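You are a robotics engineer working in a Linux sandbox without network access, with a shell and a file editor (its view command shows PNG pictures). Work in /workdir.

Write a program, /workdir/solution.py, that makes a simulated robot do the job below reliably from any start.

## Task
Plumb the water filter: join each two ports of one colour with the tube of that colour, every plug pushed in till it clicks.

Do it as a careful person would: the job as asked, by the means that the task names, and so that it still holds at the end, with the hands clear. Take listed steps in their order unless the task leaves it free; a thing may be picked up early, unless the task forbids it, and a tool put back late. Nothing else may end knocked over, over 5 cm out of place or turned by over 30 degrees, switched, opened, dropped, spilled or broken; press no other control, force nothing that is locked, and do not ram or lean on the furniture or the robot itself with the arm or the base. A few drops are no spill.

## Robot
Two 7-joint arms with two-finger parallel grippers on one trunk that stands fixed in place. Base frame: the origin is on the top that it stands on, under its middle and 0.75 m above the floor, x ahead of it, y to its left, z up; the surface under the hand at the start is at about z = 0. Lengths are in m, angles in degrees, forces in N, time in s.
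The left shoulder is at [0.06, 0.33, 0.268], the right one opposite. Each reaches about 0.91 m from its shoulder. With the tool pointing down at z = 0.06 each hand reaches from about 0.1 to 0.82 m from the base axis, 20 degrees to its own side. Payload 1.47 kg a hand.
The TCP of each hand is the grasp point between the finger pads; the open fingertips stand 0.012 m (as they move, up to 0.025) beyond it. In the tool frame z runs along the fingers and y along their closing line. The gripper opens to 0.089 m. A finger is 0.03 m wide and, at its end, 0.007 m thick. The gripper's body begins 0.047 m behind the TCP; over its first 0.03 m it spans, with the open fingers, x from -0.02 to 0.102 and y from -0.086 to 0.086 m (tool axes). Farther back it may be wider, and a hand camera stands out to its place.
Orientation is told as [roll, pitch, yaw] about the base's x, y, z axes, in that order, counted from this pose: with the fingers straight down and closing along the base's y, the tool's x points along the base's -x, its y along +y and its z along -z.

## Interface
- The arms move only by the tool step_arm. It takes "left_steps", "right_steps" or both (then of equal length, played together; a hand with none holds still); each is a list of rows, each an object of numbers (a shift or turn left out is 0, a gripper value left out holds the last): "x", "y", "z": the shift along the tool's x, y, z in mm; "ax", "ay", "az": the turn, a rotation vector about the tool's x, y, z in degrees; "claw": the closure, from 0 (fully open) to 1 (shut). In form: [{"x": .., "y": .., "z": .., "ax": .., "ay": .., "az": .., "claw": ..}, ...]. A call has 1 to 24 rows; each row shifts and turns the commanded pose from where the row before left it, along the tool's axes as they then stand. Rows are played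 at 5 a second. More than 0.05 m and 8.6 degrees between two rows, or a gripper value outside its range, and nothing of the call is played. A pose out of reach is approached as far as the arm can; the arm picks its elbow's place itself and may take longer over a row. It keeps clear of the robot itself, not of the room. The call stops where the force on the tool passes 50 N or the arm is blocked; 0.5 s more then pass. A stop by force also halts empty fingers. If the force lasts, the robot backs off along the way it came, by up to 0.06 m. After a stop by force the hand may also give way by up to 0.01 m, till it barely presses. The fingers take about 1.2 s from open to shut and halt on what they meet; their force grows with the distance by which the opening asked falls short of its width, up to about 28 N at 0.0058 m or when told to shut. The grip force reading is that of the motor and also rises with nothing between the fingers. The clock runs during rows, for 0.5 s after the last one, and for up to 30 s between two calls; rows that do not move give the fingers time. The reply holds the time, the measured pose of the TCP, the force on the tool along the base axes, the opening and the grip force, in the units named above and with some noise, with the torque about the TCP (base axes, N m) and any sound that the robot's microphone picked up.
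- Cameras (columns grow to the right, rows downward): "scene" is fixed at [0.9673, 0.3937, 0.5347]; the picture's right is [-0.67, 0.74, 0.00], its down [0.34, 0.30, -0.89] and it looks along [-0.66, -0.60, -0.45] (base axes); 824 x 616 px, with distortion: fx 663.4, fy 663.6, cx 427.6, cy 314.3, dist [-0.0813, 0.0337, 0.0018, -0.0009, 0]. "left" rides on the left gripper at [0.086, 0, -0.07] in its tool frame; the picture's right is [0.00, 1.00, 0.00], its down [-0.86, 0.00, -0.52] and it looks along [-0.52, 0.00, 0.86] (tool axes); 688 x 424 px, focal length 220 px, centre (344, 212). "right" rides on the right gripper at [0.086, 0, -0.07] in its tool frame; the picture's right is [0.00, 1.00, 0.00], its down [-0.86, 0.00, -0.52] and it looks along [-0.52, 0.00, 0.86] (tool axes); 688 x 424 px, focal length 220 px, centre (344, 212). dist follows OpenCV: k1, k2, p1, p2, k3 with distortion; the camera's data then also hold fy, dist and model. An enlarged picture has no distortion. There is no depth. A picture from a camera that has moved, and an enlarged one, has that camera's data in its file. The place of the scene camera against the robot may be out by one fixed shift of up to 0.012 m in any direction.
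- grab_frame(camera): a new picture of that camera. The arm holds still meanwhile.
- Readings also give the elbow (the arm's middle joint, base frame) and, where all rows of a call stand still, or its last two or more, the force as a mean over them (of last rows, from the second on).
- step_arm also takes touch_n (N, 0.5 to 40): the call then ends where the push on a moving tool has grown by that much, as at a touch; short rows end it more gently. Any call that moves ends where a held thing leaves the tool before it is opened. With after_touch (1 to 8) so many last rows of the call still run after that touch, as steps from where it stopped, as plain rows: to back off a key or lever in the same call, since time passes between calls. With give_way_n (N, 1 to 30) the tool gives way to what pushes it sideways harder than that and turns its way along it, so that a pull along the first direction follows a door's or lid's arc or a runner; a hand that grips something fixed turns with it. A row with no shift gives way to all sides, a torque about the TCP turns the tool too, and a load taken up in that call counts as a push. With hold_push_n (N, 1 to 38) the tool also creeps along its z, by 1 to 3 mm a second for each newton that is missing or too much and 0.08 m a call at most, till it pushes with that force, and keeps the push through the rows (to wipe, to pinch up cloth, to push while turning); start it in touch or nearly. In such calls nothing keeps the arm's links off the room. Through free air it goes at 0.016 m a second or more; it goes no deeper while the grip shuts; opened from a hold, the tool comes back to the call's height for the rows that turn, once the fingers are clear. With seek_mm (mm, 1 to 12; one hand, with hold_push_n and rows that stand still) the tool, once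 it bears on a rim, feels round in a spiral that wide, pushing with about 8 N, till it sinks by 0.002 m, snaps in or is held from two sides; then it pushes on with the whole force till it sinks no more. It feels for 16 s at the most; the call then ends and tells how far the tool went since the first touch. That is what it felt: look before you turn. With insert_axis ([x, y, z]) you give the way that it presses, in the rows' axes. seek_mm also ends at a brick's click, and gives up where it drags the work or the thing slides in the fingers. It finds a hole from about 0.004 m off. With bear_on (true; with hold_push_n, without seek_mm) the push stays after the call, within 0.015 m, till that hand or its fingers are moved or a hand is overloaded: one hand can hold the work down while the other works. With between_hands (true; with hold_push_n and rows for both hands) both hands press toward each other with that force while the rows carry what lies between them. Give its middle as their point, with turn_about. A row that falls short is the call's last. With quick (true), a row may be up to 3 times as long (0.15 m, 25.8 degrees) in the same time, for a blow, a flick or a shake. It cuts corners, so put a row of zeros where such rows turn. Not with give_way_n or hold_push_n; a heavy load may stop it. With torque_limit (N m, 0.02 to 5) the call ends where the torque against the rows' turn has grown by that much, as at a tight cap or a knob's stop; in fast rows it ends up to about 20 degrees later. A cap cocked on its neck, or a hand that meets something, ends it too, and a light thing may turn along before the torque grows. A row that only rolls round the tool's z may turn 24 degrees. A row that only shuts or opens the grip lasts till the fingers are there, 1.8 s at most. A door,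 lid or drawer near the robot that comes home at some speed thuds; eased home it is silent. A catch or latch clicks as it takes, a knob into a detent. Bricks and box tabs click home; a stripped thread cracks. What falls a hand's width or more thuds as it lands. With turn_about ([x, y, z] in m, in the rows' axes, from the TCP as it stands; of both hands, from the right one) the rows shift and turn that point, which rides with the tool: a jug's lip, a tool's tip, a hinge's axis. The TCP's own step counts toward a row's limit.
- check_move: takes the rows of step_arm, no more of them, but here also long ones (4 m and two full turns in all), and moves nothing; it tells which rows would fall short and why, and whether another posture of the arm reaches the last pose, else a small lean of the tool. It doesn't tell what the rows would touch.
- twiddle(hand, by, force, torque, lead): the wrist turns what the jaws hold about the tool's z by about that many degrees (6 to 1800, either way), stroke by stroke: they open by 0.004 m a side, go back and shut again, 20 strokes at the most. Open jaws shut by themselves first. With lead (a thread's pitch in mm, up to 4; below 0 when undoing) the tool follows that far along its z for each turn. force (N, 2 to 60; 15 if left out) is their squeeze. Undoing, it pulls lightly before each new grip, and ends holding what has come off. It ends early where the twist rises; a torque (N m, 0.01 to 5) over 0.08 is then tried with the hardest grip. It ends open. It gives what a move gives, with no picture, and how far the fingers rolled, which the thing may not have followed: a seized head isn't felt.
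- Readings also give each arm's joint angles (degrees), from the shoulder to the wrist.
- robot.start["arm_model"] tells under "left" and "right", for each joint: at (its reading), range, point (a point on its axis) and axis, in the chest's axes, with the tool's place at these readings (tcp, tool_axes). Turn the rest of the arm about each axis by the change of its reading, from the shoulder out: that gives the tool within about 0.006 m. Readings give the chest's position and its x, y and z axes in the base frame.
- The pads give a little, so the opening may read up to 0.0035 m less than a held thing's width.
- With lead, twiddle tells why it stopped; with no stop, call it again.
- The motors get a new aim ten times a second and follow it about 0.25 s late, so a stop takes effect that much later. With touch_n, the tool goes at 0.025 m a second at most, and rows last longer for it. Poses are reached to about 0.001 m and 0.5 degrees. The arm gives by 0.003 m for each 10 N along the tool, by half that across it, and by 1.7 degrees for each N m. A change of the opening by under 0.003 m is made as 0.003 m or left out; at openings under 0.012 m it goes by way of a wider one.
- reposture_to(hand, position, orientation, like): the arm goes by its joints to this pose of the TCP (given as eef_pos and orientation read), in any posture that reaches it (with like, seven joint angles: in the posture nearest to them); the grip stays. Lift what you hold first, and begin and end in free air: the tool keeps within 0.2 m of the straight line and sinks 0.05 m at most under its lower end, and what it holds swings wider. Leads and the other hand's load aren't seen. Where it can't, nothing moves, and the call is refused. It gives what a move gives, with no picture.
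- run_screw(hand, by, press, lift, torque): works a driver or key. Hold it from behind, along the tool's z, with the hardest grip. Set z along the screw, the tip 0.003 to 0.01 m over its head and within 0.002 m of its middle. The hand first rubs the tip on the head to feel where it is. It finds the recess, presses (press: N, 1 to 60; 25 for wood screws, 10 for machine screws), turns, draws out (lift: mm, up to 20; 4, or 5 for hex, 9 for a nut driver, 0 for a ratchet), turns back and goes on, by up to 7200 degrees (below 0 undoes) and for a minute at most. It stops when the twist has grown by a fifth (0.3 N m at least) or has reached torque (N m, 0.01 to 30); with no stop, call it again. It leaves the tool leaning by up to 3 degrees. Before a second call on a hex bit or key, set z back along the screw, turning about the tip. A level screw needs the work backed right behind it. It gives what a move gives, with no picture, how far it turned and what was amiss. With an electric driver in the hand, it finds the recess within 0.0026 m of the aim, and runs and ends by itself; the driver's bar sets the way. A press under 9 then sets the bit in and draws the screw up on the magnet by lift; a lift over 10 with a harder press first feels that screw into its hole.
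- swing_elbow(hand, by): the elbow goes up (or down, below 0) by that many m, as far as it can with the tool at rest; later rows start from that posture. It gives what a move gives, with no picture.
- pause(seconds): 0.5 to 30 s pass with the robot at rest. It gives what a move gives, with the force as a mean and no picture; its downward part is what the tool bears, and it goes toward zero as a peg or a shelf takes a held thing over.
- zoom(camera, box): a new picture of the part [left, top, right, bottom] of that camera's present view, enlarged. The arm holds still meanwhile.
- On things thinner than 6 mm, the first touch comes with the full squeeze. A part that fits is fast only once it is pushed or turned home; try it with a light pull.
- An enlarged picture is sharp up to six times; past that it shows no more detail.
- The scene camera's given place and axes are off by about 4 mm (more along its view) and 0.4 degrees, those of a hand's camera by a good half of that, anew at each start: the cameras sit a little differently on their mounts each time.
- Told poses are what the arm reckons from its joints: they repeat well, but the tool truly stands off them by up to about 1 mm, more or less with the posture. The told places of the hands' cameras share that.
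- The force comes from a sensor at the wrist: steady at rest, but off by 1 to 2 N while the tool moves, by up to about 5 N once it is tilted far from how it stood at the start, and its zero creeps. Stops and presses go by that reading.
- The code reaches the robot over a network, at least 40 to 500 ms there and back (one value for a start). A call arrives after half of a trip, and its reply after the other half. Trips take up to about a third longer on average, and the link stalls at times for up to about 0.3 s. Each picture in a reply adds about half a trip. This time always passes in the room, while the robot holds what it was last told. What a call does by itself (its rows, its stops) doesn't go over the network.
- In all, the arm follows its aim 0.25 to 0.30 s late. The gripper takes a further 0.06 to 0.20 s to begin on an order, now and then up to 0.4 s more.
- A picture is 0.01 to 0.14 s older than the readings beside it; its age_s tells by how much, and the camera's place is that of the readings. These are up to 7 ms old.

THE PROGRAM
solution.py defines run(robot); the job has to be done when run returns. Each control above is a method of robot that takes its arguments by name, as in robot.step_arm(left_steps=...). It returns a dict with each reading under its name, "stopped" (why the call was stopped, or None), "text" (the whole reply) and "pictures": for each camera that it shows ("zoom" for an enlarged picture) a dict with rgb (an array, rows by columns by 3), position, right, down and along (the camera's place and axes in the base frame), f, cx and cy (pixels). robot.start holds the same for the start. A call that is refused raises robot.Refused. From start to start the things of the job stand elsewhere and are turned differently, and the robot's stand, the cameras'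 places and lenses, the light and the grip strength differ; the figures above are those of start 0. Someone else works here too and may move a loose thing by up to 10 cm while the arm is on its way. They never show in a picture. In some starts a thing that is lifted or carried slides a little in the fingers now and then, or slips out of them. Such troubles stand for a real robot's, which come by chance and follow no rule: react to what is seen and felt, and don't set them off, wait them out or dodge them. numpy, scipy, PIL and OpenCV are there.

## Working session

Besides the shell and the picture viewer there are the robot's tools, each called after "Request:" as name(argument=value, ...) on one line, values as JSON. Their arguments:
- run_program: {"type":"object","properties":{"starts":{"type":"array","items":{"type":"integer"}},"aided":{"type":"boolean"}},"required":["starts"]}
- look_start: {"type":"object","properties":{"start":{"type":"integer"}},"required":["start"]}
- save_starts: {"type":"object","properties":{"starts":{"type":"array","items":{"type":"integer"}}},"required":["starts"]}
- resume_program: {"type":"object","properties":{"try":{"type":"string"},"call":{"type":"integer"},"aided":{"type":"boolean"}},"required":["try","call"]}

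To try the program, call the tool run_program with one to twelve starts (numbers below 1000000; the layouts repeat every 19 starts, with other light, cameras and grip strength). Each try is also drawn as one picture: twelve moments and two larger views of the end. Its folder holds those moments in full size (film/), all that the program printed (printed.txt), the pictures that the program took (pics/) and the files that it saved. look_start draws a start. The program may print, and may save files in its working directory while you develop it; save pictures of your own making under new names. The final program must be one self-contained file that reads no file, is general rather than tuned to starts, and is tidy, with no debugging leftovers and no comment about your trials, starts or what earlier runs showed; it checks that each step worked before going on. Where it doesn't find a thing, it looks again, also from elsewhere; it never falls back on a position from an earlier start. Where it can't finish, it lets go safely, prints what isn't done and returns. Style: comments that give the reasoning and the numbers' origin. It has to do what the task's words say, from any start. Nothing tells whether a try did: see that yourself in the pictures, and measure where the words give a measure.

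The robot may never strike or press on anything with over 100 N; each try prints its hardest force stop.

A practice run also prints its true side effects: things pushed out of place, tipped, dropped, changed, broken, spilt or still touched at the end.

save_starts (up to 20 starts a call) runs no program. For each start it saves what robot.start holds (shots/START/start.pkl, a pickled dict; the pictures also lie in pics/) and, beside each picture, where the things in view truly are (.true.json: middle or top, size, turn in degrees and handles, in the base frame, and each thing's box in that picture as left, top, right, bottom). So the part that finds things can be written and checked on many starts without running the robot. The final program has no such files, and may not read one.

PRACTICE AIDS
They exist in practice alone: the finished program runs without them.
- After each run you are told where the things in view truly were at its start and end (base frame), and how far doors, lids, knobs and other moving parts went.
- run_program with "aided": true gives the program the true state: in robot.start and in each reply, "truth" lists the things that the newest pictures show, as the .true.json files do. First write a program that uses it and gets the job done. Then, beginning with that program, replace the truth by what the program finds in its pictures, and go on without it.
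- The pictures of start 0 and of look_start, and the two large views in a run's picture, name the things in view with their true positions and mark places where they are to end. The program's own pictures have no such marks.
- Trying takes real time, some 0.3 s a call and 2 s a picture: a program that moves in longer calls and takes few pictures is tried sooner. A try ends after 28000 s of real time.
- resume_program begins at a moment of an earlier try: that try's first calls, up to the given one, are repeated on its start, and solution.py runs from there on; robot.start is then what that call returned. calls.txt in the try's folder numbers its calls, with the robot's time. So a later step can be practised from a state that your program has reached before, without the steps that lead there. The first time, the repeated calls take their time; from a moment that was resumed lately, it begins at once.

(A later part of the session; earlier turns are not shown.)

View /tmp/m112.png

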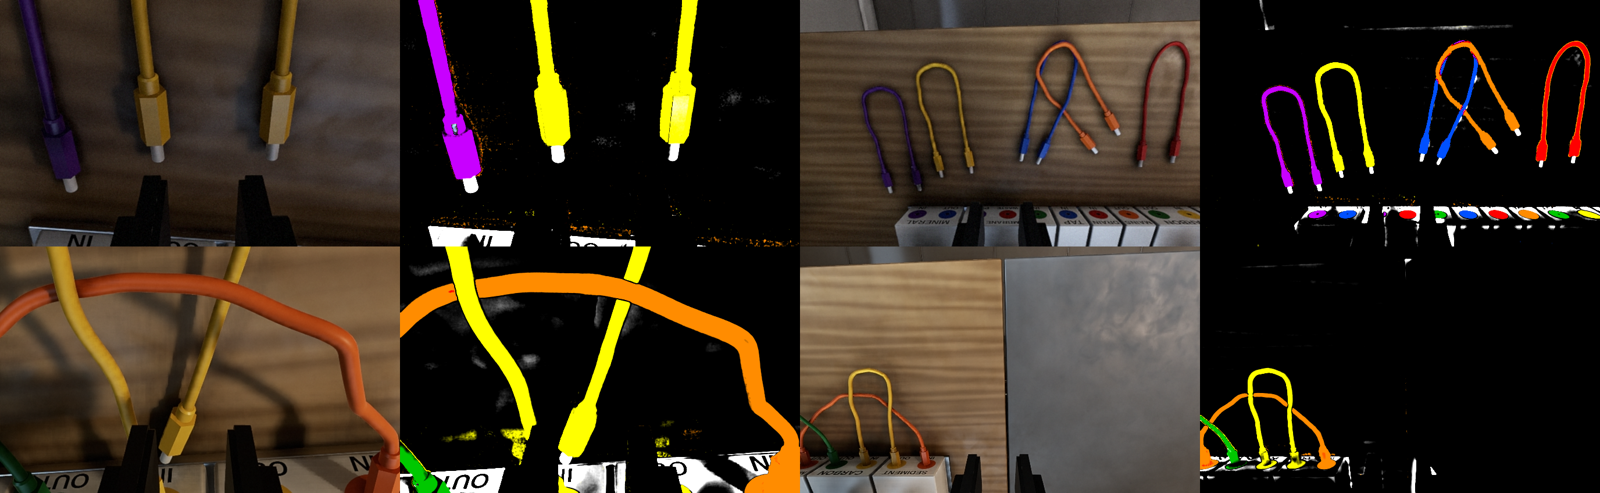

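```bash
cd /workdir; ls; ls dev; wc -l dev/q*.py solution.py; cat dev/q1_see.py
```

```text
__pycache__
dev
pics
runs
shots
solution.py
start0
base0.py
brief.sh
build.sh
c1.py
c2.py
d1.py
d2.py
e1.py
e2.py
e3.py
e4.py
e5.py
g1.py
g2.py
g3.py
geo.py
lay.py
ld.py
mont.py
old_q3_job.py
old_q4_job.py
p1_core.py
p2_arm.py
q1_see.py
q2_arm.py
q3_plan.py
q4_job.py
q9_dev.py
t1.py
t2.py
t3.py
t4.py
t5.py
t6.py
t7.py
top.py
v1.py
   405 dev/q1_see.py
   146 dev/q2_arm.py
    90 dev/q3_plan.py
   616 dev/q4_job.py
    26 dev/q9_dev.py
  1283 solution.py
  2566 total
from functools import lru_cache
from itertools import permutations

import cv2
import numpy as np
from scipy.optimize import least_squares, linear_sum_assignment
from scipy.spatial import cKDTree
from scipy.spatial.transform import Rotation

UP = np.array([0.0, 0.0, 1.0])
PORTS = 12
PORT_PITCH = 0.058
PORT_Z = 0.041
DISC_R = 0.017
FULL_GAP = 0.0889
WOOD = np.array([0.425, 0.333, 0.242], np.float32)
HUES = {"red": (-22, 8.5), "orange": (8.5, 28.5), "yellow": (28.5, 70), "green": (85, 175), "blue": (203, 243),
        "purple": (250, 310)}
COLOURS = list(HUES)
WHITE = len(COLOURS)
STEM, STEM_R = 0.015, 0.00315
BODY, BODY_R = 0.028, 0.007
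COLLAR, COLLAR_R = 0.006, 0.0045
TUBE_R = 0.0028
REST_Z = 0.0068
ARC_Z = 0.034


def heading(angle):
    """Level unit vector, `angle` degrees from the base's x."""
    angle = np.radians(angle)
    return np.stack([np.cos(angle), np.sin(angle), np.zeros_like(angle)], -1)


def angle_of(v):
    return float(np.degrees(np.arctan2(v[1], v[0])))


def wrap(angle):
    return (angle + 180.0) % 360.0 - 180.0


def ramp(x, low, high):
    return np.clip((x - low) / (high - low), 0, 1)


def disc(size):
    return cv2.getStructuringElement(cv2.MORPH_ELLIPSE, (size, size))


def tool_axes(angle, lean):
    """Fingers down, the camera's side towards `angle`, the wrist leaning that way by `lean`."""
    return Rotation.from_euler("yz", [lean, angle], degrees=True).as_matrix() @ np.diag([1.0, -1.0, -1.0])


def saturation(rgb):
    top = rgb.max(-1)
    return (top - rgb.min(-1)) / (top + 12.0)


def wood_balance(rgb):
    pixels = cv2.blur(rgb, (5, 5))[::5, ::5].reshape(-1, 3).astype(np.float32)
    red, green, blue = pixels.T
    brown = pixels[(red > 30) & (red > 1.1 * green) & (green > 1.15 * blue)]
    return WOOD / np.median(brown / brown.sum(1, keepdims=True), 0) if len(brown) > 200 else np.ones(3, np.float32)


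class View:
    def __init__(self, picture, fix=np.zeros(6), balance=None):
        self.picture = picture
        self.rgb = np.asarray(picture["rgb"])
        self.told = np.array([picture["right"], picture["down"], picture["along"]], float).T
        self.focal = np.array([picture["f"], picture.get("fy", picture["f"])], float)
        self.centre = np.array([picture["cx"], picture["cy"]], float) - 0.5
        self.dist = np.array(picture["dist"], float) if "dist" in picture else None
        self.balance = wood_balance(self.rgb) if balance is None else balance
        self.correct(fix)
        self.labels = self.classify()

    def correct(self, fix):
        self.origin = np.array(self.picture["position"], float) + self.told @ fix[:3]
        self.axes = self.told @ Rotation.from_rotvec(fix[3:]).as_matrix()

    def classify(self):
        rgb = cv2.GaussianBlur(self.rgb.astype(np.float32), (0, 0), 0.8) * self.balance
        sat = saturation(rgb)
        hue = (cv2.cvtColor(rgb / 255, cv2.COLOR_RGB2HSV)[..., 0] + 35) % 360 - 35
        hue -= ramp(sat, 0.45, 0.65) * (rgb.max(-1) - 140) / 30
        tint = (hue - 28.5) * sat
        window = min(2 * int(0.015 * self.focal[0] / self.origin[2]) + 3, 255)

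        def contrast(channel):
            return channel / (cv2.medianBlur(np.clip(channel, 0, 255).astype(np.uint8), window) + 8.0)

        not_wood = np.maximum(ramp(tint, -3.3, -5.5) + ramp(tint, 3.5, 6), ramp(contrast(rgb.max(-1)), 1.3, 1.55) * ramp(np.abs(tint), 1, 2))
        vivid = ramp(sat, 0.22, 0.34) * ramp(rgb.max(-1), 10, 20) * not_wood
        layers = [vivid * ramp(hue, low - 2, low + 2) * ramp(hue, high + 2, high - 2) for low, high in HUES.values()]
        layers.append(ramp(contrast(rgb.min(-1)), 1.1, 1.4) * ramp(sat, 0.4, 0.28))
        return np.stack(layers).astype(np.float32)

    def project(self, points):
        local = (np.asarray(points) - self.origin) @ self.axes
        xy = local[..., :2] / np.maximum(local[..., 2:], 1e-3)
        if self.dist is not None:
            k1, k2, p1, p2, _ = self.dist
            xy = np.clip(xy, -1.2, 1.2)
            x, y = xy[..., 0], xy[..., 1]
            r2 = x * x + y * y
            gain = 1 + k1 * r2 + k2 * r2 * r2
            xy = np.stack([x * gain + 2 * p1 * x * y + p2 * (r2 + 2 * x * x),
                           y * gain + 2 * p2 * x * y + p1 * (r2 + 2 * y * y)], -1)
        return xy * self.focal + self.centre

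    def rays(self, pixels):
        xy = (np.asarray(pixels, float) - self.centre) / self.focal
        return np.concatenate([xy, np.ones_like(xy[..., :1])], -1) @ self.axes.T

    def on_plane(self, pixels, point, normal):
        rays = self.rays(pixels)
        return self.origin + rays * (((point - self.origin) @ normal) / (rays @ normal))[..., None]

    def sample(self, points, image=None):
        """Colours at a 2-D array of 3-D points; black outside the picture."""
        px = self.project(points).astype(np.float32)
        image = self.rgb.astype(np.float32) if image is None else image
        return cv2.remap(image, px[..., 0], px[..., 1], cv2.INTER_LINEAR)


class Plan:
    """The labels of a view, laid out on a level plane."""

    def __init__(self, views, height, low, high, cell=0.001, raised=()):
        self.low, self.cell, self.height = np.array(low[:2]), cell, height
        x, y = np.meshgrid(np.arange(low[0], high[0], cell), np.arange(low[1], high[1], cell), indexing="ij")
        self.points = np.stack([x, y, np.full_like(x, height)], -1)
        self.layers = 0
        for view in views:
            pixels = [view.project(self.points + UP * lift).astype(np.float32) for lift in (0, ARC_Z - height)]
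            self.layers += np.stack([cv2.remap(layer, pixels[index in raised], None, cv2.INTER_LINEAR)
                                     for index, layer in enumerate(view.labels)]) / len(views)

    def at(self, layer, points):
        cells = np.rint((points[..., :2] - self.low) / self.cell).astype(int)
        cells = np.clip(cells, 0, np.array(layer.shape) - 1)
        return layer[cells[..., 0], cells[..., 1]]

    def mean(self, layer, middles, angles, offsets):
        """A layer's mean over a pattern of offsets, for the pattern laid at each middle and at each angle."""
        offsets = offsets[:, :1, None] * heading(angles) + offsets[:, 1:, None] * heading(angles + 90)
        return sum(self.at(layer, middles[:, None] + offset) for offset in offsets) / len(offsets)

    def solid(self):
        """Each colour's cells, without the fringes (under 4 mm wide) that pictures have along edges."""
        return [cv2.morphologyEx((layer > 0.4).astype(np.uint8), cv2.MORPH_OPEN, disc(4)) for layer in self.layers[:WHITE]]


class Plug:
    def __init__(self, colour, middle, angle, pitch=0.0, score=0.0):
        self.colour, self.middle, self.angle, self.pitch, self.score = colour, np.array(middle), angle, pitch, score

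    @property
    def back(self):
        return heading(self.angle) * np.cos(np.radians(self.pitch)) + UP * np.sin(np.radians(self.pitch))

    @property
    def tip(self):
        return self.middle - self.back * (BODY / 2 + STEM)


def spots(along, across):
    return np.array([(a, b) for a in along for b in across]) / 1000


def find_plugs(plan, colour):
    paint, white = plan.layers[colour], plan.layers[WHITE]
    thick = cv2.GaussianBlur(paint, (0, 0), 0.004 / plan.cell)
    middles = plan.points[::2, ::2][thick[::2, ::2] > 0.5]
    if not len(middles):
        return []
    paint, white = (cv2.GaussianBlur(layer, (0, 0), 1.0) for layer in (paint, white))
    angles = np.arange(-180, 180, 5.0)

    def mean(layer, offsets):
        return plan.mean(layer, middles, angles, offsets)

    body = mean(paint, spots((-12, -6, 0, 6, 12), (-5, 0, 5)))
    beside = mean(paint, np.r_[spots((-10, 0, 10), (-11, 11)), spots((-19, 25), (-6.5, 6.5))])
    tube = mean(paint, spots((19, 26, 33), (0,)))
    stem = mean(white, spots((-19, -22, -25), (0,))) - mean(white, np.r_[spots((-22,), (-7, 7)), spots((-35,), (0,))])
    score = 0.55 * body - 0.2 * beside + 0.15 * tube + 0.3 * np.maximum(stem, 0)
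    plugs = []
    while len(plugs) < 4 and score.max() > 0.5:
        index, turn = np.unravel_index(score.argmax(), score.shape)
        plug = Plug(colour, middles[index], angles[turn], score=float(score.max()))
        plugs.append(plug)
        tips = middles[:, None] - heading(angles) * (BODY / 2 + STEM / 2)
        score[np.linalg.norm(tips - plug.middle + plug.back * (BODY / 2 + STEM / 2), axis=-1) < 0.009] = 0
        offset = middles - plug.middle
        score[(np.abs(offset @ plug.back) < 0.024) & (np.abs(offset @ heading(plug.angle + 90)) < 0.006)] = 0
    return plugs


def clutter(plan, plug):
    """The share of the ground under the two open fingers that tubes and plugs take up."""
    offsets = spots(range(-10, 21, 3), (-19, -16.5, -14, -11.5, 11.5, 14, 16.5, 19))
    return float(plan.mean(plan.layers[:WHITE].sum(0), plug.middle[None], np.array([plug.angle]), offsets)[0, 0])


def find_stretch(plan, colour, near, avoid=()):
    """A straight piece of the tube with room for the fingers, as close to `near` as may be."""
    paint = plan.layers[colour]
    middles = plan.points[::2, ::2][paint[::2, ::2] > 0.7]
    if not len(middles):
        return None
    angles = np.arange(-90, 90, 7.5)
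    line = plan.mean(paint, middles, angles, spots((-12, -6, 0, 6, 12), (-1.5, 1.5)))
    beside = plan.mean(plan.layers[:WHITE].sum(0), middles, angles, spots(range(-16, 17, 4), (-15, -11, -7, 7, 11, 15)))
    score = line - 5 * beside - 2 * np.linalg.norm((middles - near)[:, :2], axis=1)[:, None]
    for point in avoid:
        score[np.linalg.norm((middles - point)[:, :2], axis=1) < 0.015] -= 0.15
    index, turn = np.unravel_index(score.argmax(), score.shape)
    return Plug(colour, middles[index], angles[turn], score=float(score.max()))


def crossings(masks, where):
    """Pairs of colours (upper, lower): the upper one fills a gap between two pieces of the lower."""
    pairs = set()
    for lower, mask in enumerate(masks):
        count, pieces = cv2.connectedComponents(mask)
        gaps = where & (sum(cv2.dilate((pieces == i).astype(np.uint8), disc(21)) for i in range(1, count)) > 1)
        pairs |= {(upper, lower) for upper in range(WHITE) if upper != lower and masks[upper][gaps].sum() > 25}
    return pairs


def coverage(view, plug, part, pixels, soft):
    start, end, radius = part
    side = heading(plug.angle + 90)
    ring = radius * heading(np.arange(0.0, 360, 22.5))[:, :2] @ np.array([side, np.cross(plug.back, side)])
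    corners = view.project(np.concatenate([plug.middle + plug.back * station + ring for station in (start, end)]))
    hull = corners[cv2.convexHull(corners.astype(np.float32), returnPoints=False)[:, 0]]
    edges = np.roll(hull, -1, 0) - hull
    normals = edges[:, ::-1] * [1, -1] / np.linalg.norm(edges, axis=1, keepdims=True)
    return ramp(((hull * normals).sum(1) - pixels @ normals.T).min(1), -soft, soft)


PARTS = ((-BODY / 2 - STEM, -BODY / 2, STEM_R), (-BODY / 2, BODY / 2, BODY_R),
         (BODY / 2, BODY / 2 + COLLAR, COLLAR_R), (BODY / 2, BODY / 2 + 0.03, TUBE_R))


def fit_plug(views, guess, prior):
    def build(p):
        return Plug(guess.colour, guess.middle + p[:3] / 1000, guess.angle + p[3], guess.pitch + p[4])

    def residuals(p):
        plug, parts = build(p), [np.ravel(prior(build(p)))]
        for view, pixels, soft, paint, white, weight in samples:
            stem, *rest = (coverage(view, plug, part, pixels, soft) for part in PARTS)
            painted = np.max(rest, 0)
            parts += [(painted - paint) * weight, (stem * (1 - painted) - white) * weight]
        return np.concatenate(parts)

    p = np.zeros(5)
    for blur in (0.002, 0.001, 0.0005):
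        plug, samples = build(p), []
        for view in views:
            scale = view.focal[0] / ((plug.middle - view.origin) @ view.axes[:, 2])
            reach = np.arange(-0.045, 0.045, blur) * scale
            pixels = (view.project(plug.middle) + np.stack(np.meshgrid(reach, reach), -1)).reshape(-1, 2)
            near = np.max([coverage(view, plug, part, pixels, 4 * blur * scale) for part in PARTS[:3]], 0) > 0
            pixels = pixels[near & (pixels > 0).all(1) & (pixels < np.array(view.rgb.shape[1::-1]) - 1).all(1)]
            column, row = np.rint(pixels).astype(int).T
            paint, white = view.labels[guess.colour], view.labels[WHITE]
            known = 1 - np.clip(view.labels[:WHITE].sum(0) - paint, 0, 1)
            paint, white, known = (cv2.GaussianBlur(layer, (0, 0), blur * scale * 0.7)[row, column]
                                   for layer in (paint, white, known))
            samples.append((view, np.rint(pixels), 1.3 * blur * scale, paint, white, known * blur / 0.001))
        p = least_squares(residuals, p, diff_step=None, x_scale=[1, 1, 1, 3, 3], ftol=1e-3, xtol=1e-3, max_nfev=25).x
    plug = build(p)
    matches = []
    for view, pixels, soft, paint, white, weight in samples:
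        stem, body = (coverage(view, plug, part, pixels, soft) for part in PARTS[:2])
        matches.append([body @ paint / (body.sum() + 1), (stem * (1 - body)) @ white / (stem @ (1 - body) + 1)])
    plug.seen = np.min(matches, 0)
    return plug


def find_tip(view, plug):
    """Shift of the stem's tip, across the line of sight, from where `plug` has it; and how well it matched."""
    depth = (plug.tip - view.origin) @ view.axes[:, 2]
    scale = view.focal[0] / depth
    half, search = int(0.008 * scale), int(0.009 * scale)
    centre = np.rint(view.project(plug.tip)).astype(int)
    steps = np.arange(-half, half + 1)
    pixels = (centre + np.stack(np.meshgrid(steps, steps), -1)).reshape(-1, 2)
    band = coverage(view, plug, PARTS[0], pixels, 0.0016 * scale)
    front = (pixels - centre) @ (view.project(plug.tip) - view.project(plug.middle)) > 0
    inside, outside = (band > 0.5) & (band < 1) & front, (band < 0.5) & (band > 0) & front
    kernel = (inside / inside.sum() - outside / outside.sum()).reshape(len(steps), -1).astype(np.float32)
    white = cv2.morphologyEx(view.labels[WHITE], cv2.MORPH_OPEN, disc(int(0.002 * scale) | 1))
    patch = cv2.getRectSubPix(white, (2 * (half + search) + 1,) * 2, tuple(map(float, centre)))
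    _, match, _, corner = cv2.minMaxLoc(cv2.matchTemplate(patch, kernel, cv2.TM_CCORR))
    return view.axes[:, :2] @ (np.array(corner) - search) / scale, match


class Filter:
    def __init__(self, x, y, angle, z=PORT_Z):
        self.middle, self.angle = np.array([x, y, z]), angle
        self.out, self.along = heading(angle), heading(angle + 90)

    def port(self, index):
        return self.middle + (np.asarray(index)[..., None] - (PORTS - 1) / 2) * PORT_PITCH * self.along

    def place(self, out, along, z):
        return (self.middle + out * self.out + along * self.along) * [1, 1, 0] + z * UP

    def local(self, point):
        return (point - self.middle) @ self.out, (point - self.middle) @ self.along

    def flat(self, points):
        return np.stack(self.local(points), -1)


def match_filter(views, colours=None):
    plans = [Plan([view], PORT_Z, (0.0, -0.8), (0.7, 0.8), 0.002) for view in views]
    layers = np.max([plan.layers[:WHITE] for plan in plans], 0)
    layers = np.array([cv2.GaussianBlur(layer, (0, 0), 3) for layer in layers])
    anything = layers.sum(0)
    middles = plans[0].points[75:250:2, 225:575:2]
    best = 0.0, None
    for angle in np.arange(-30, 30.1, 1.0):
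        row = Filter(0, 0, angle)
        score = sum(plans[0].at(anything if colours is None else layers[colours[i]], middles + row.port(i))
                    - 0.5 * plans[0].at(anything, middles + row.port(i + 0.5)) for i in range(PORTS)) / PORTS
        if score.max() > best[0]:
            best = score.max(), Filter(*middles[np.unravel_index(score.argmax(), score.shape)][:2], angle)
    return best[1] if best[0] > 0.3 else None


def disc_colours(view, unit):
    ring = 0.011 * heading(np.arange(0.0, 360, 30))[:, :2] @ np.array([unit.along, UP])
    points = unit.port(np.arange(PORTS))[:, None] + ring
    return np.array([view.sample(points, layer).mean(1) for layer in view.labels[:WHITE]]).T


def read_colours(views, unit):
    votes = sum(disc_colours(view, unit) for view in views)
    _, slots = linear_sum_assignment(-np.repeat(votes, 2, axis=1))
    return slots // 2


def disc_centre(view, guess, along):
    """Pixel of the centre of the disc that lies within 20 mm of `guess` on the face, else None."""
    cell, half = 0.0005, 90
    steps = np.arange(-half, half + 1) * cell
    patch = view.sample(guess + steps[None, :, None] * along + steps[:, None, None] * UP)
    sat = cv2.GaussianBlur(saturation(patch), (0, 0), 1.0)
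    radius = DISC_R / cell
    r = np.hypot(*np.mgrid[-44:45, -44:45])
    inside, outside = (r > radius - 9) & (r < radius - 2), (r > radius + 2) & (r < radius + 9)
    kernel = (inside / inside.sum() - outside / outside.sum()).astype(np.float32)
    response = cv2.matchTemplate(sat, kernel, cv2.TM_CCORR)
    _, contrast, _, corner = cv2.minMaxLoc(response)
    if contrast < 0.15:
        return None
    centre = np.array(corner) + 44.0
    turn = np.linspace(0, 2 * np.pi, 72, endpoint=False)
    spokes = np.stack([np.cos(turn), np.sin(turn)], -1)
    radii = radius + np.arange(-8, 8.01, 0.25)
    grid = (centre + spokes[:, None] * radii[:, None]).astype(np.float32)
    colours = cv2.remap(patch, grid[..., 0], grid[..., 1], cv2.INTER_LINEAR)
    inner, outer = colours[:, :10].mean(1), colours[:, -10:].mean(1)
    clear = (saturation(inner) - saturation(outer) > 0.6 * contrast) & (outer.min(-1) > 1.5 * inner.min(-1) + 8)
    if clear.sum() < 30:
        return None
    step = outer - inner
    share = np.einsum("srk,sk->sr", colours - inner[:, None], step) / ((step ** 2).sum(-1)[:, None] + 1e-6)
    edge = radii[0] + 0.25 * (np.clip(1 - share, 0, 1).sum(1) - 0.5)
    terms = np.c_[spokes, np.ones(len(spokes))][clear]
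    fit = least_squares(lambda p: terms @ p - edge[clear], [0, 0, radius], loss="cauchy", f_scale=0.4)
    good = np.abs(fit.fun) < 1.0
    if good.sum() < 30 or np.linalg.norm(spokes[clear][good].mean(0)) > 0.55 or abs(fit.x[2] - radius) > 3:
        return None
    shift = (centre + fit.x[:2] - half) * cell
    return view.project(guess + shift[0] * along + shift[1] * UP)


def see_ports(view, unit, colours):
    """{port index: pixel} of the discs that this view shows clearly, in their own colours."""
    seen = {}
    shares = disc_colours(view, unit)
    for index in range(PORTS):
        place = unit.port(index)
        ray = view.origin - place
        if shares[index, colours[index]] > 0.25 and ray @ unit.out > 0.35 * np.linalg.norm(ray):
            pixel = disc_centre(view, place, unit.along)
            if pixel is not None:
                seen[index] = pixel
    return seen


def disc_errors(view, unit, seen):
    """How far, in mm across the line of sight, each seen disc is from where `unit` has it."""
    places = unit.port(list(seen))
    depth = (places - view.origin) @ view.axes[:, 2]
    return ((view.project(places) - list(seen.values())) / view.focal * depth[:, None]).ravel() * 1000
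```

```bash
cd /workdir; cat dev/q2_arm.py; cat dev/q3_plan.py
```

```text
class Blocked(Exception):
    """A move ended short of its goal."""


class Arm:
    def __init__(self, rig, name):
        self.rig, self.robot, self.state, self.name = rig, rig.robot, rig.state, name
        robot = rig.robot
        self.side = 1 if name == "left" else -1
        model = robot.start["arm_model"][name]
        self.shoulder = np.array(model["point"][0], float) + robot.start["chest position"]
        self.fix, self.balance = np.zeros(6), None
        self.angle = self.bearing(self.position) + np.sign(model["axis"][6][2]) * self.read("joint angles")[6]
        self.adopt_measured_pose()

    def read(self, key):
        return np.array(self.state[f"{self.name}_{key}"], float)

    @property
    def position(self):
        return self.read("eef_pos")

    @property
    def axes(self):
        turn = Rotation.from_euler("xyz", self.read("orientation"), degrees=True)
        return turn.as_matrix() @ np.diag([-1.0, 1.0, -1.0])

    def bearing(self, point):
        return angle_of(point - self.shoulder)

    def adopt_measured_pose(self):
        self.aim, self.aim_axes = self.position, self.axes
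        self.angle += wrap(angle_of(self.aim_axes[:, 0]) - self.angle)
        self.lean = float(np.degrees(np.arcsin(-self.aim_axes[2, 0])))

    def rows(self, path, step=0.048, turn=8.0):
        """Rows that take the commanded pose through the waypoints (position, angle, lean)."""
        rows, last, point, axes = [], np.r_[self.aim, self.angle, self.lean], self.aim, self.aim_axes
        for waypoint in path:
            goal = np.hstack(waypoint)
            count = np.ceil(max(np.linalg.norm((goal - last)[:3]) / step, np.linalg.norm((goal - last)[3:]) / turn))
            for pose in np.linspace(last, goal, max(int(count), 1) + 1)[1:]:
                shift = axes.T @ (pose[:3] - point) * 1000
                spin = Rotation.from_matrix(axes.T @ tool_axes(*pose[3:])).as_rotvec(degrees=True)
                rows.append(dict(zip(("x", "y", "z", "ax", "ay", "az"), map(float, [*shift, *spin]))))
                point, axes = pose[:3], tool_axes(*pose[3:])
            last = goal
        return rows

    def plan(self, path, step=0.048):
        rows = self.rows(path, step)
        self.aim, self.angle, self.lean = path[-1]
        self.aim_axes = tool_axes(self.angle, self.lean)
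        return rows

    def reaches(self, *path):
        reply = self.robot.check_move(**{f"{self.name}_steps": self.rows(path, 0.2, 45.0)})
        return "short" not in reply["text"]

    @property
    def force(self):
        return self.read("mean force" if f"{self.name}_mean force" in self.state else "ft_force")

    def move(self, *path, step=0.048):
        self.rig.move({self: path}, step)

    def glide(self, position, angle, lean, step=0.03):
        """A straight move that starts and ends softly, so that a hanging tube hardly swings."""
        start, goal = np.r_[self.aim, self.angle, self.lean], np.r_[position, angle, lean]
        count = int(np.pi / 2 * max(np.linalg.norm((goal - start)[:3]) / step, abs(goal[3] - start[3]) / 6)) + 2
        poses = start + (goal - start) * (1 - np.cos(np.linspace(0, np.pi, count + 1)[1:, None])) / 2
        self.move(*[(pose[:3], pose[3], pose[4]) for pose in poses])

    def shifted(self, shift):
        return self.aim + shift, self.angle, self.lean

    def feel(self, shift, step, force):
        """A guarded straight move; True if it ended at a touch."""
        return not self.rig.play({self: self.plan([self.shifted(shift)], step)}, touch_n=force)

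    def lean_on(self, shift):
        """A small step while in contact; gives the force on the tool once it stands still."""
        if not self.rig.play({self: self.plan([self.shifted(shift)]) + [{}, {}]}) and not self.rig.false_alarm():
            raise Blocked(self.state["stopped"])
        return self.force

    def grip(self, gap):
        for _ in range(2):
            if self.rig.play({self: [{"claw": float(1 - gap / FULL_GAP)}]}):
                break

    def look(self, box=None):
        if box is None:
            reply = self.robot.grab_frame(camera=self.name)
        else:
            reply = self.robot.zoom(camera=self.name, box=list(box))
        return View(next(iter(reply["pictures"].values())), self.fix, self.balance)


class Rig:
    """Both arms and their latest readings."""

    def __init__(self, robot):
        self.robot, self.state = robot, dict(robot.start)
        self.arms = [Arm(self, name) for name in ("left", "right")]

    def play(self, rows, **options):
        """Plays each arm's rows, 24 to a call; False if a call was stopped."""
        count = max(map(len, rows.values()))
        for first in range(0, count, 24):
            steps = {f"{arm.name}_steps": (own + [{}] * count)[first:min(first + 24, count)] for arm, own in rows.items()}
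            reply = self.robot.step_arm(**steps, **options)
            self.state.clear()
            self.state.update(reply)
            if reply["stopped"]:
                if "changed by" not in reply["stopped"]: log("   STOP", reply["stopped"], [(a.name, a.position * 1000, a.force) for a in rows])
                for arm in self.arms:
                    arm.adopt_measured_pose()
                return False
        return True

    def false_alarm(self):
        """Whether the last stop was for a thing that left open fingers, which had only been touching it."""
        return any(f"({arm.name} hand): the held thing left" in self.state["stopped"] and arm.read("finger_gap") > 0.018
                   for arm in self.arms)

    def move(self, paths, step=0.048):
        for _ in range(3):
            if not self.play({arm: arm.plan(path, step) + [{}] for arm, path in paths.items()}):
                if self.false_alarm():
                    continue
                raise Blocked(self.state["stopped"])
            short = [arm for arm in paths if np.linalg.norm(arm.position - arm.aim) > 0.006]
            if not short:
                return
            log("   short", [(arm.name, np.round((arm.position - arm.aim) * 1000), arm.force) for arm in short])
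            if any(np.linalg.norm(arm.force) > 6 for arm in short):
                raise Blocked("something is in the way")
            self.play({arm: [{}, {}] for arm in short})
            for arm in short:
                if np.linalg.norm(arm.position - arm.aim) > 0.006:
                    arm.adopt_measured_pose()
            paths = {arm: paths[arm][-1:] for arm in short}
        raise Blocked("the pose is out of reach")


TRAIL = 0.072
LANDINGS = ((0.06, 0.085), (0.06, 0.07), (0.06, 0.1), (0.06, 0.115), (0.068, 0.13), (0.078, 0.145), (0.085, 0.162))
NOWHERE = np.array([[9.0, 9.0]])


def port_along(port):
    return (port - (PORTS - 1) / 2) * PORT_PITCH


def arc(port, mate):
    """Points (out, along) of a joined tube. Tubes of 0.33 m stand out 0.135 m in a pointed arch between ports
    four apart and 0.175 m in a square U between neighbours."""
    half = abs(port_along(mate) - port_along(port)) / 2
    depth = np.sqrt(max(0.141 ** 2 - (0.85 * half) ** 2, 0.05 ** 2))
    out = (BODY + COLLAR + depth) * np.sin(np.linspace(0, np.pi / 2, 60))
    width = half * np.sqrt(1 - ramp(out - BODY - COLLAR, 0, depth) ** (2 * PORT_PITCH / half))
    return np.concatenate([np.c_[out, port_along((port + mate) / 2) + side * width] for side in (-1, 1)])


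def footprint(spot, skew=0.0):
    """Points (out, along) on the axis of a plug that lies at `spot`, over the width of the fingers."""
    return np.array(spot) + np.array([[-0.012], [0.005], [0.022]]) * heading(skew)[:2]


def crowding(obstacles, points):
    """0 where the fingers have room at these points (they are 0.03 m out at an arc's height), 1 where they have none."""
    return float(ramp(obstacles.query(points)[0].min(), 0.045, 0.02))


def landing(port, mate, obstacles):
    """(crowding, (out, along)) of the best place for a tube's second plug to wait while its first is in `port`.
    The farther from that port, the more it turns away. Its tip first comes down 0.03 m farther out."""
    way, options = np.sign(mate - port), []
    for out, aside in LANDINGS:
        spot = out, port_along(port) + way * aside
        points = np.r_[footprint(spot, -way * (aside - TRAIL) * 650), [[out + 0.03, spot[1]]]]
        options.append((crowding(obstacles, points) + 0.01 * len(options), spot))
    return min(options)


class Tube:
    """One tube as a survey shows it."""

    def __init__(self, colour, ports, joined):
        self.colour, self.ports = colour, ports
        self.open = [port for port in ports if port not in joined]
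        self.plugs, self.cells, self.under = [], np.empty((0, 2)), set()

    def mate(self, port):
        return sum(self.ports) - port

    def port_for(self, plug):
        """The plug on the left of the U goes to the left port, so that the tube ends without a twist."""
        return self.open[-1] if plug.side > 0 else self.open[0]

    def lies_in(self, low, high, near=-np.inf, far=0.18):
        """Whether more than a few mm of it (8 cells of 2 x 2 mm) lie in that box."""
        return ((self.cells > (near, low)) & (self.cells < (far, high))).all(1).sum() > 8

    def blocks(self, tube, zone):
        return self is not tube and (self in tube.under or self.lies_in(*zone))


def best_order(tubes, handicap):
    """[(tube, its first port, its zone)] for the loose tubes, such that few have to be moved aside (0.25 each)
    and each second plug can wait clear of the tubes joined before it (up to 1 where it can't).
    The zone is the stretch along the filter that has to be free for it."""
    loose = [tube for tube in tubes if len(tube.open) == 2 and len(tube.cells)]

    @lru_cache(None)
    def option(tube, port, done):
        cost, spot = landing(port, tube.mate(port), cKDTree(np.concatenate([NOWHERE] + [arc(*other.ports) for other in done])))
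        ends = *map(port_along, tube.ports), spot[1]
        zone = min(ends) - 0.028, max(ends) + 0.028
        return cost + handicap[port], zone, frozenset(other for other in loose if other.blocks(tube, zone)) - done

    best = np.inf, []
    for order in permutations(loose):
        total, steps, done, moved = 0.0, [], frozenset(tube for tube in tubes if len(tube.open) < 2), set()
        for tube in order:
            options = {port: option(tube, port, done) for port in tube.ports}
            cost, port = min((cost + 0.25 * len(blockers - moved), port) for port, (cost, _, blockers) in options.items())
            total += cost * (1.1 - 0.02 * len(steps))
            steps.append((tube, port, options[port][1]))
            done, moved = done | {tube}, moved | options[port][2]
        if total < best[0]:
            best = total, steps
    return best[1]
```

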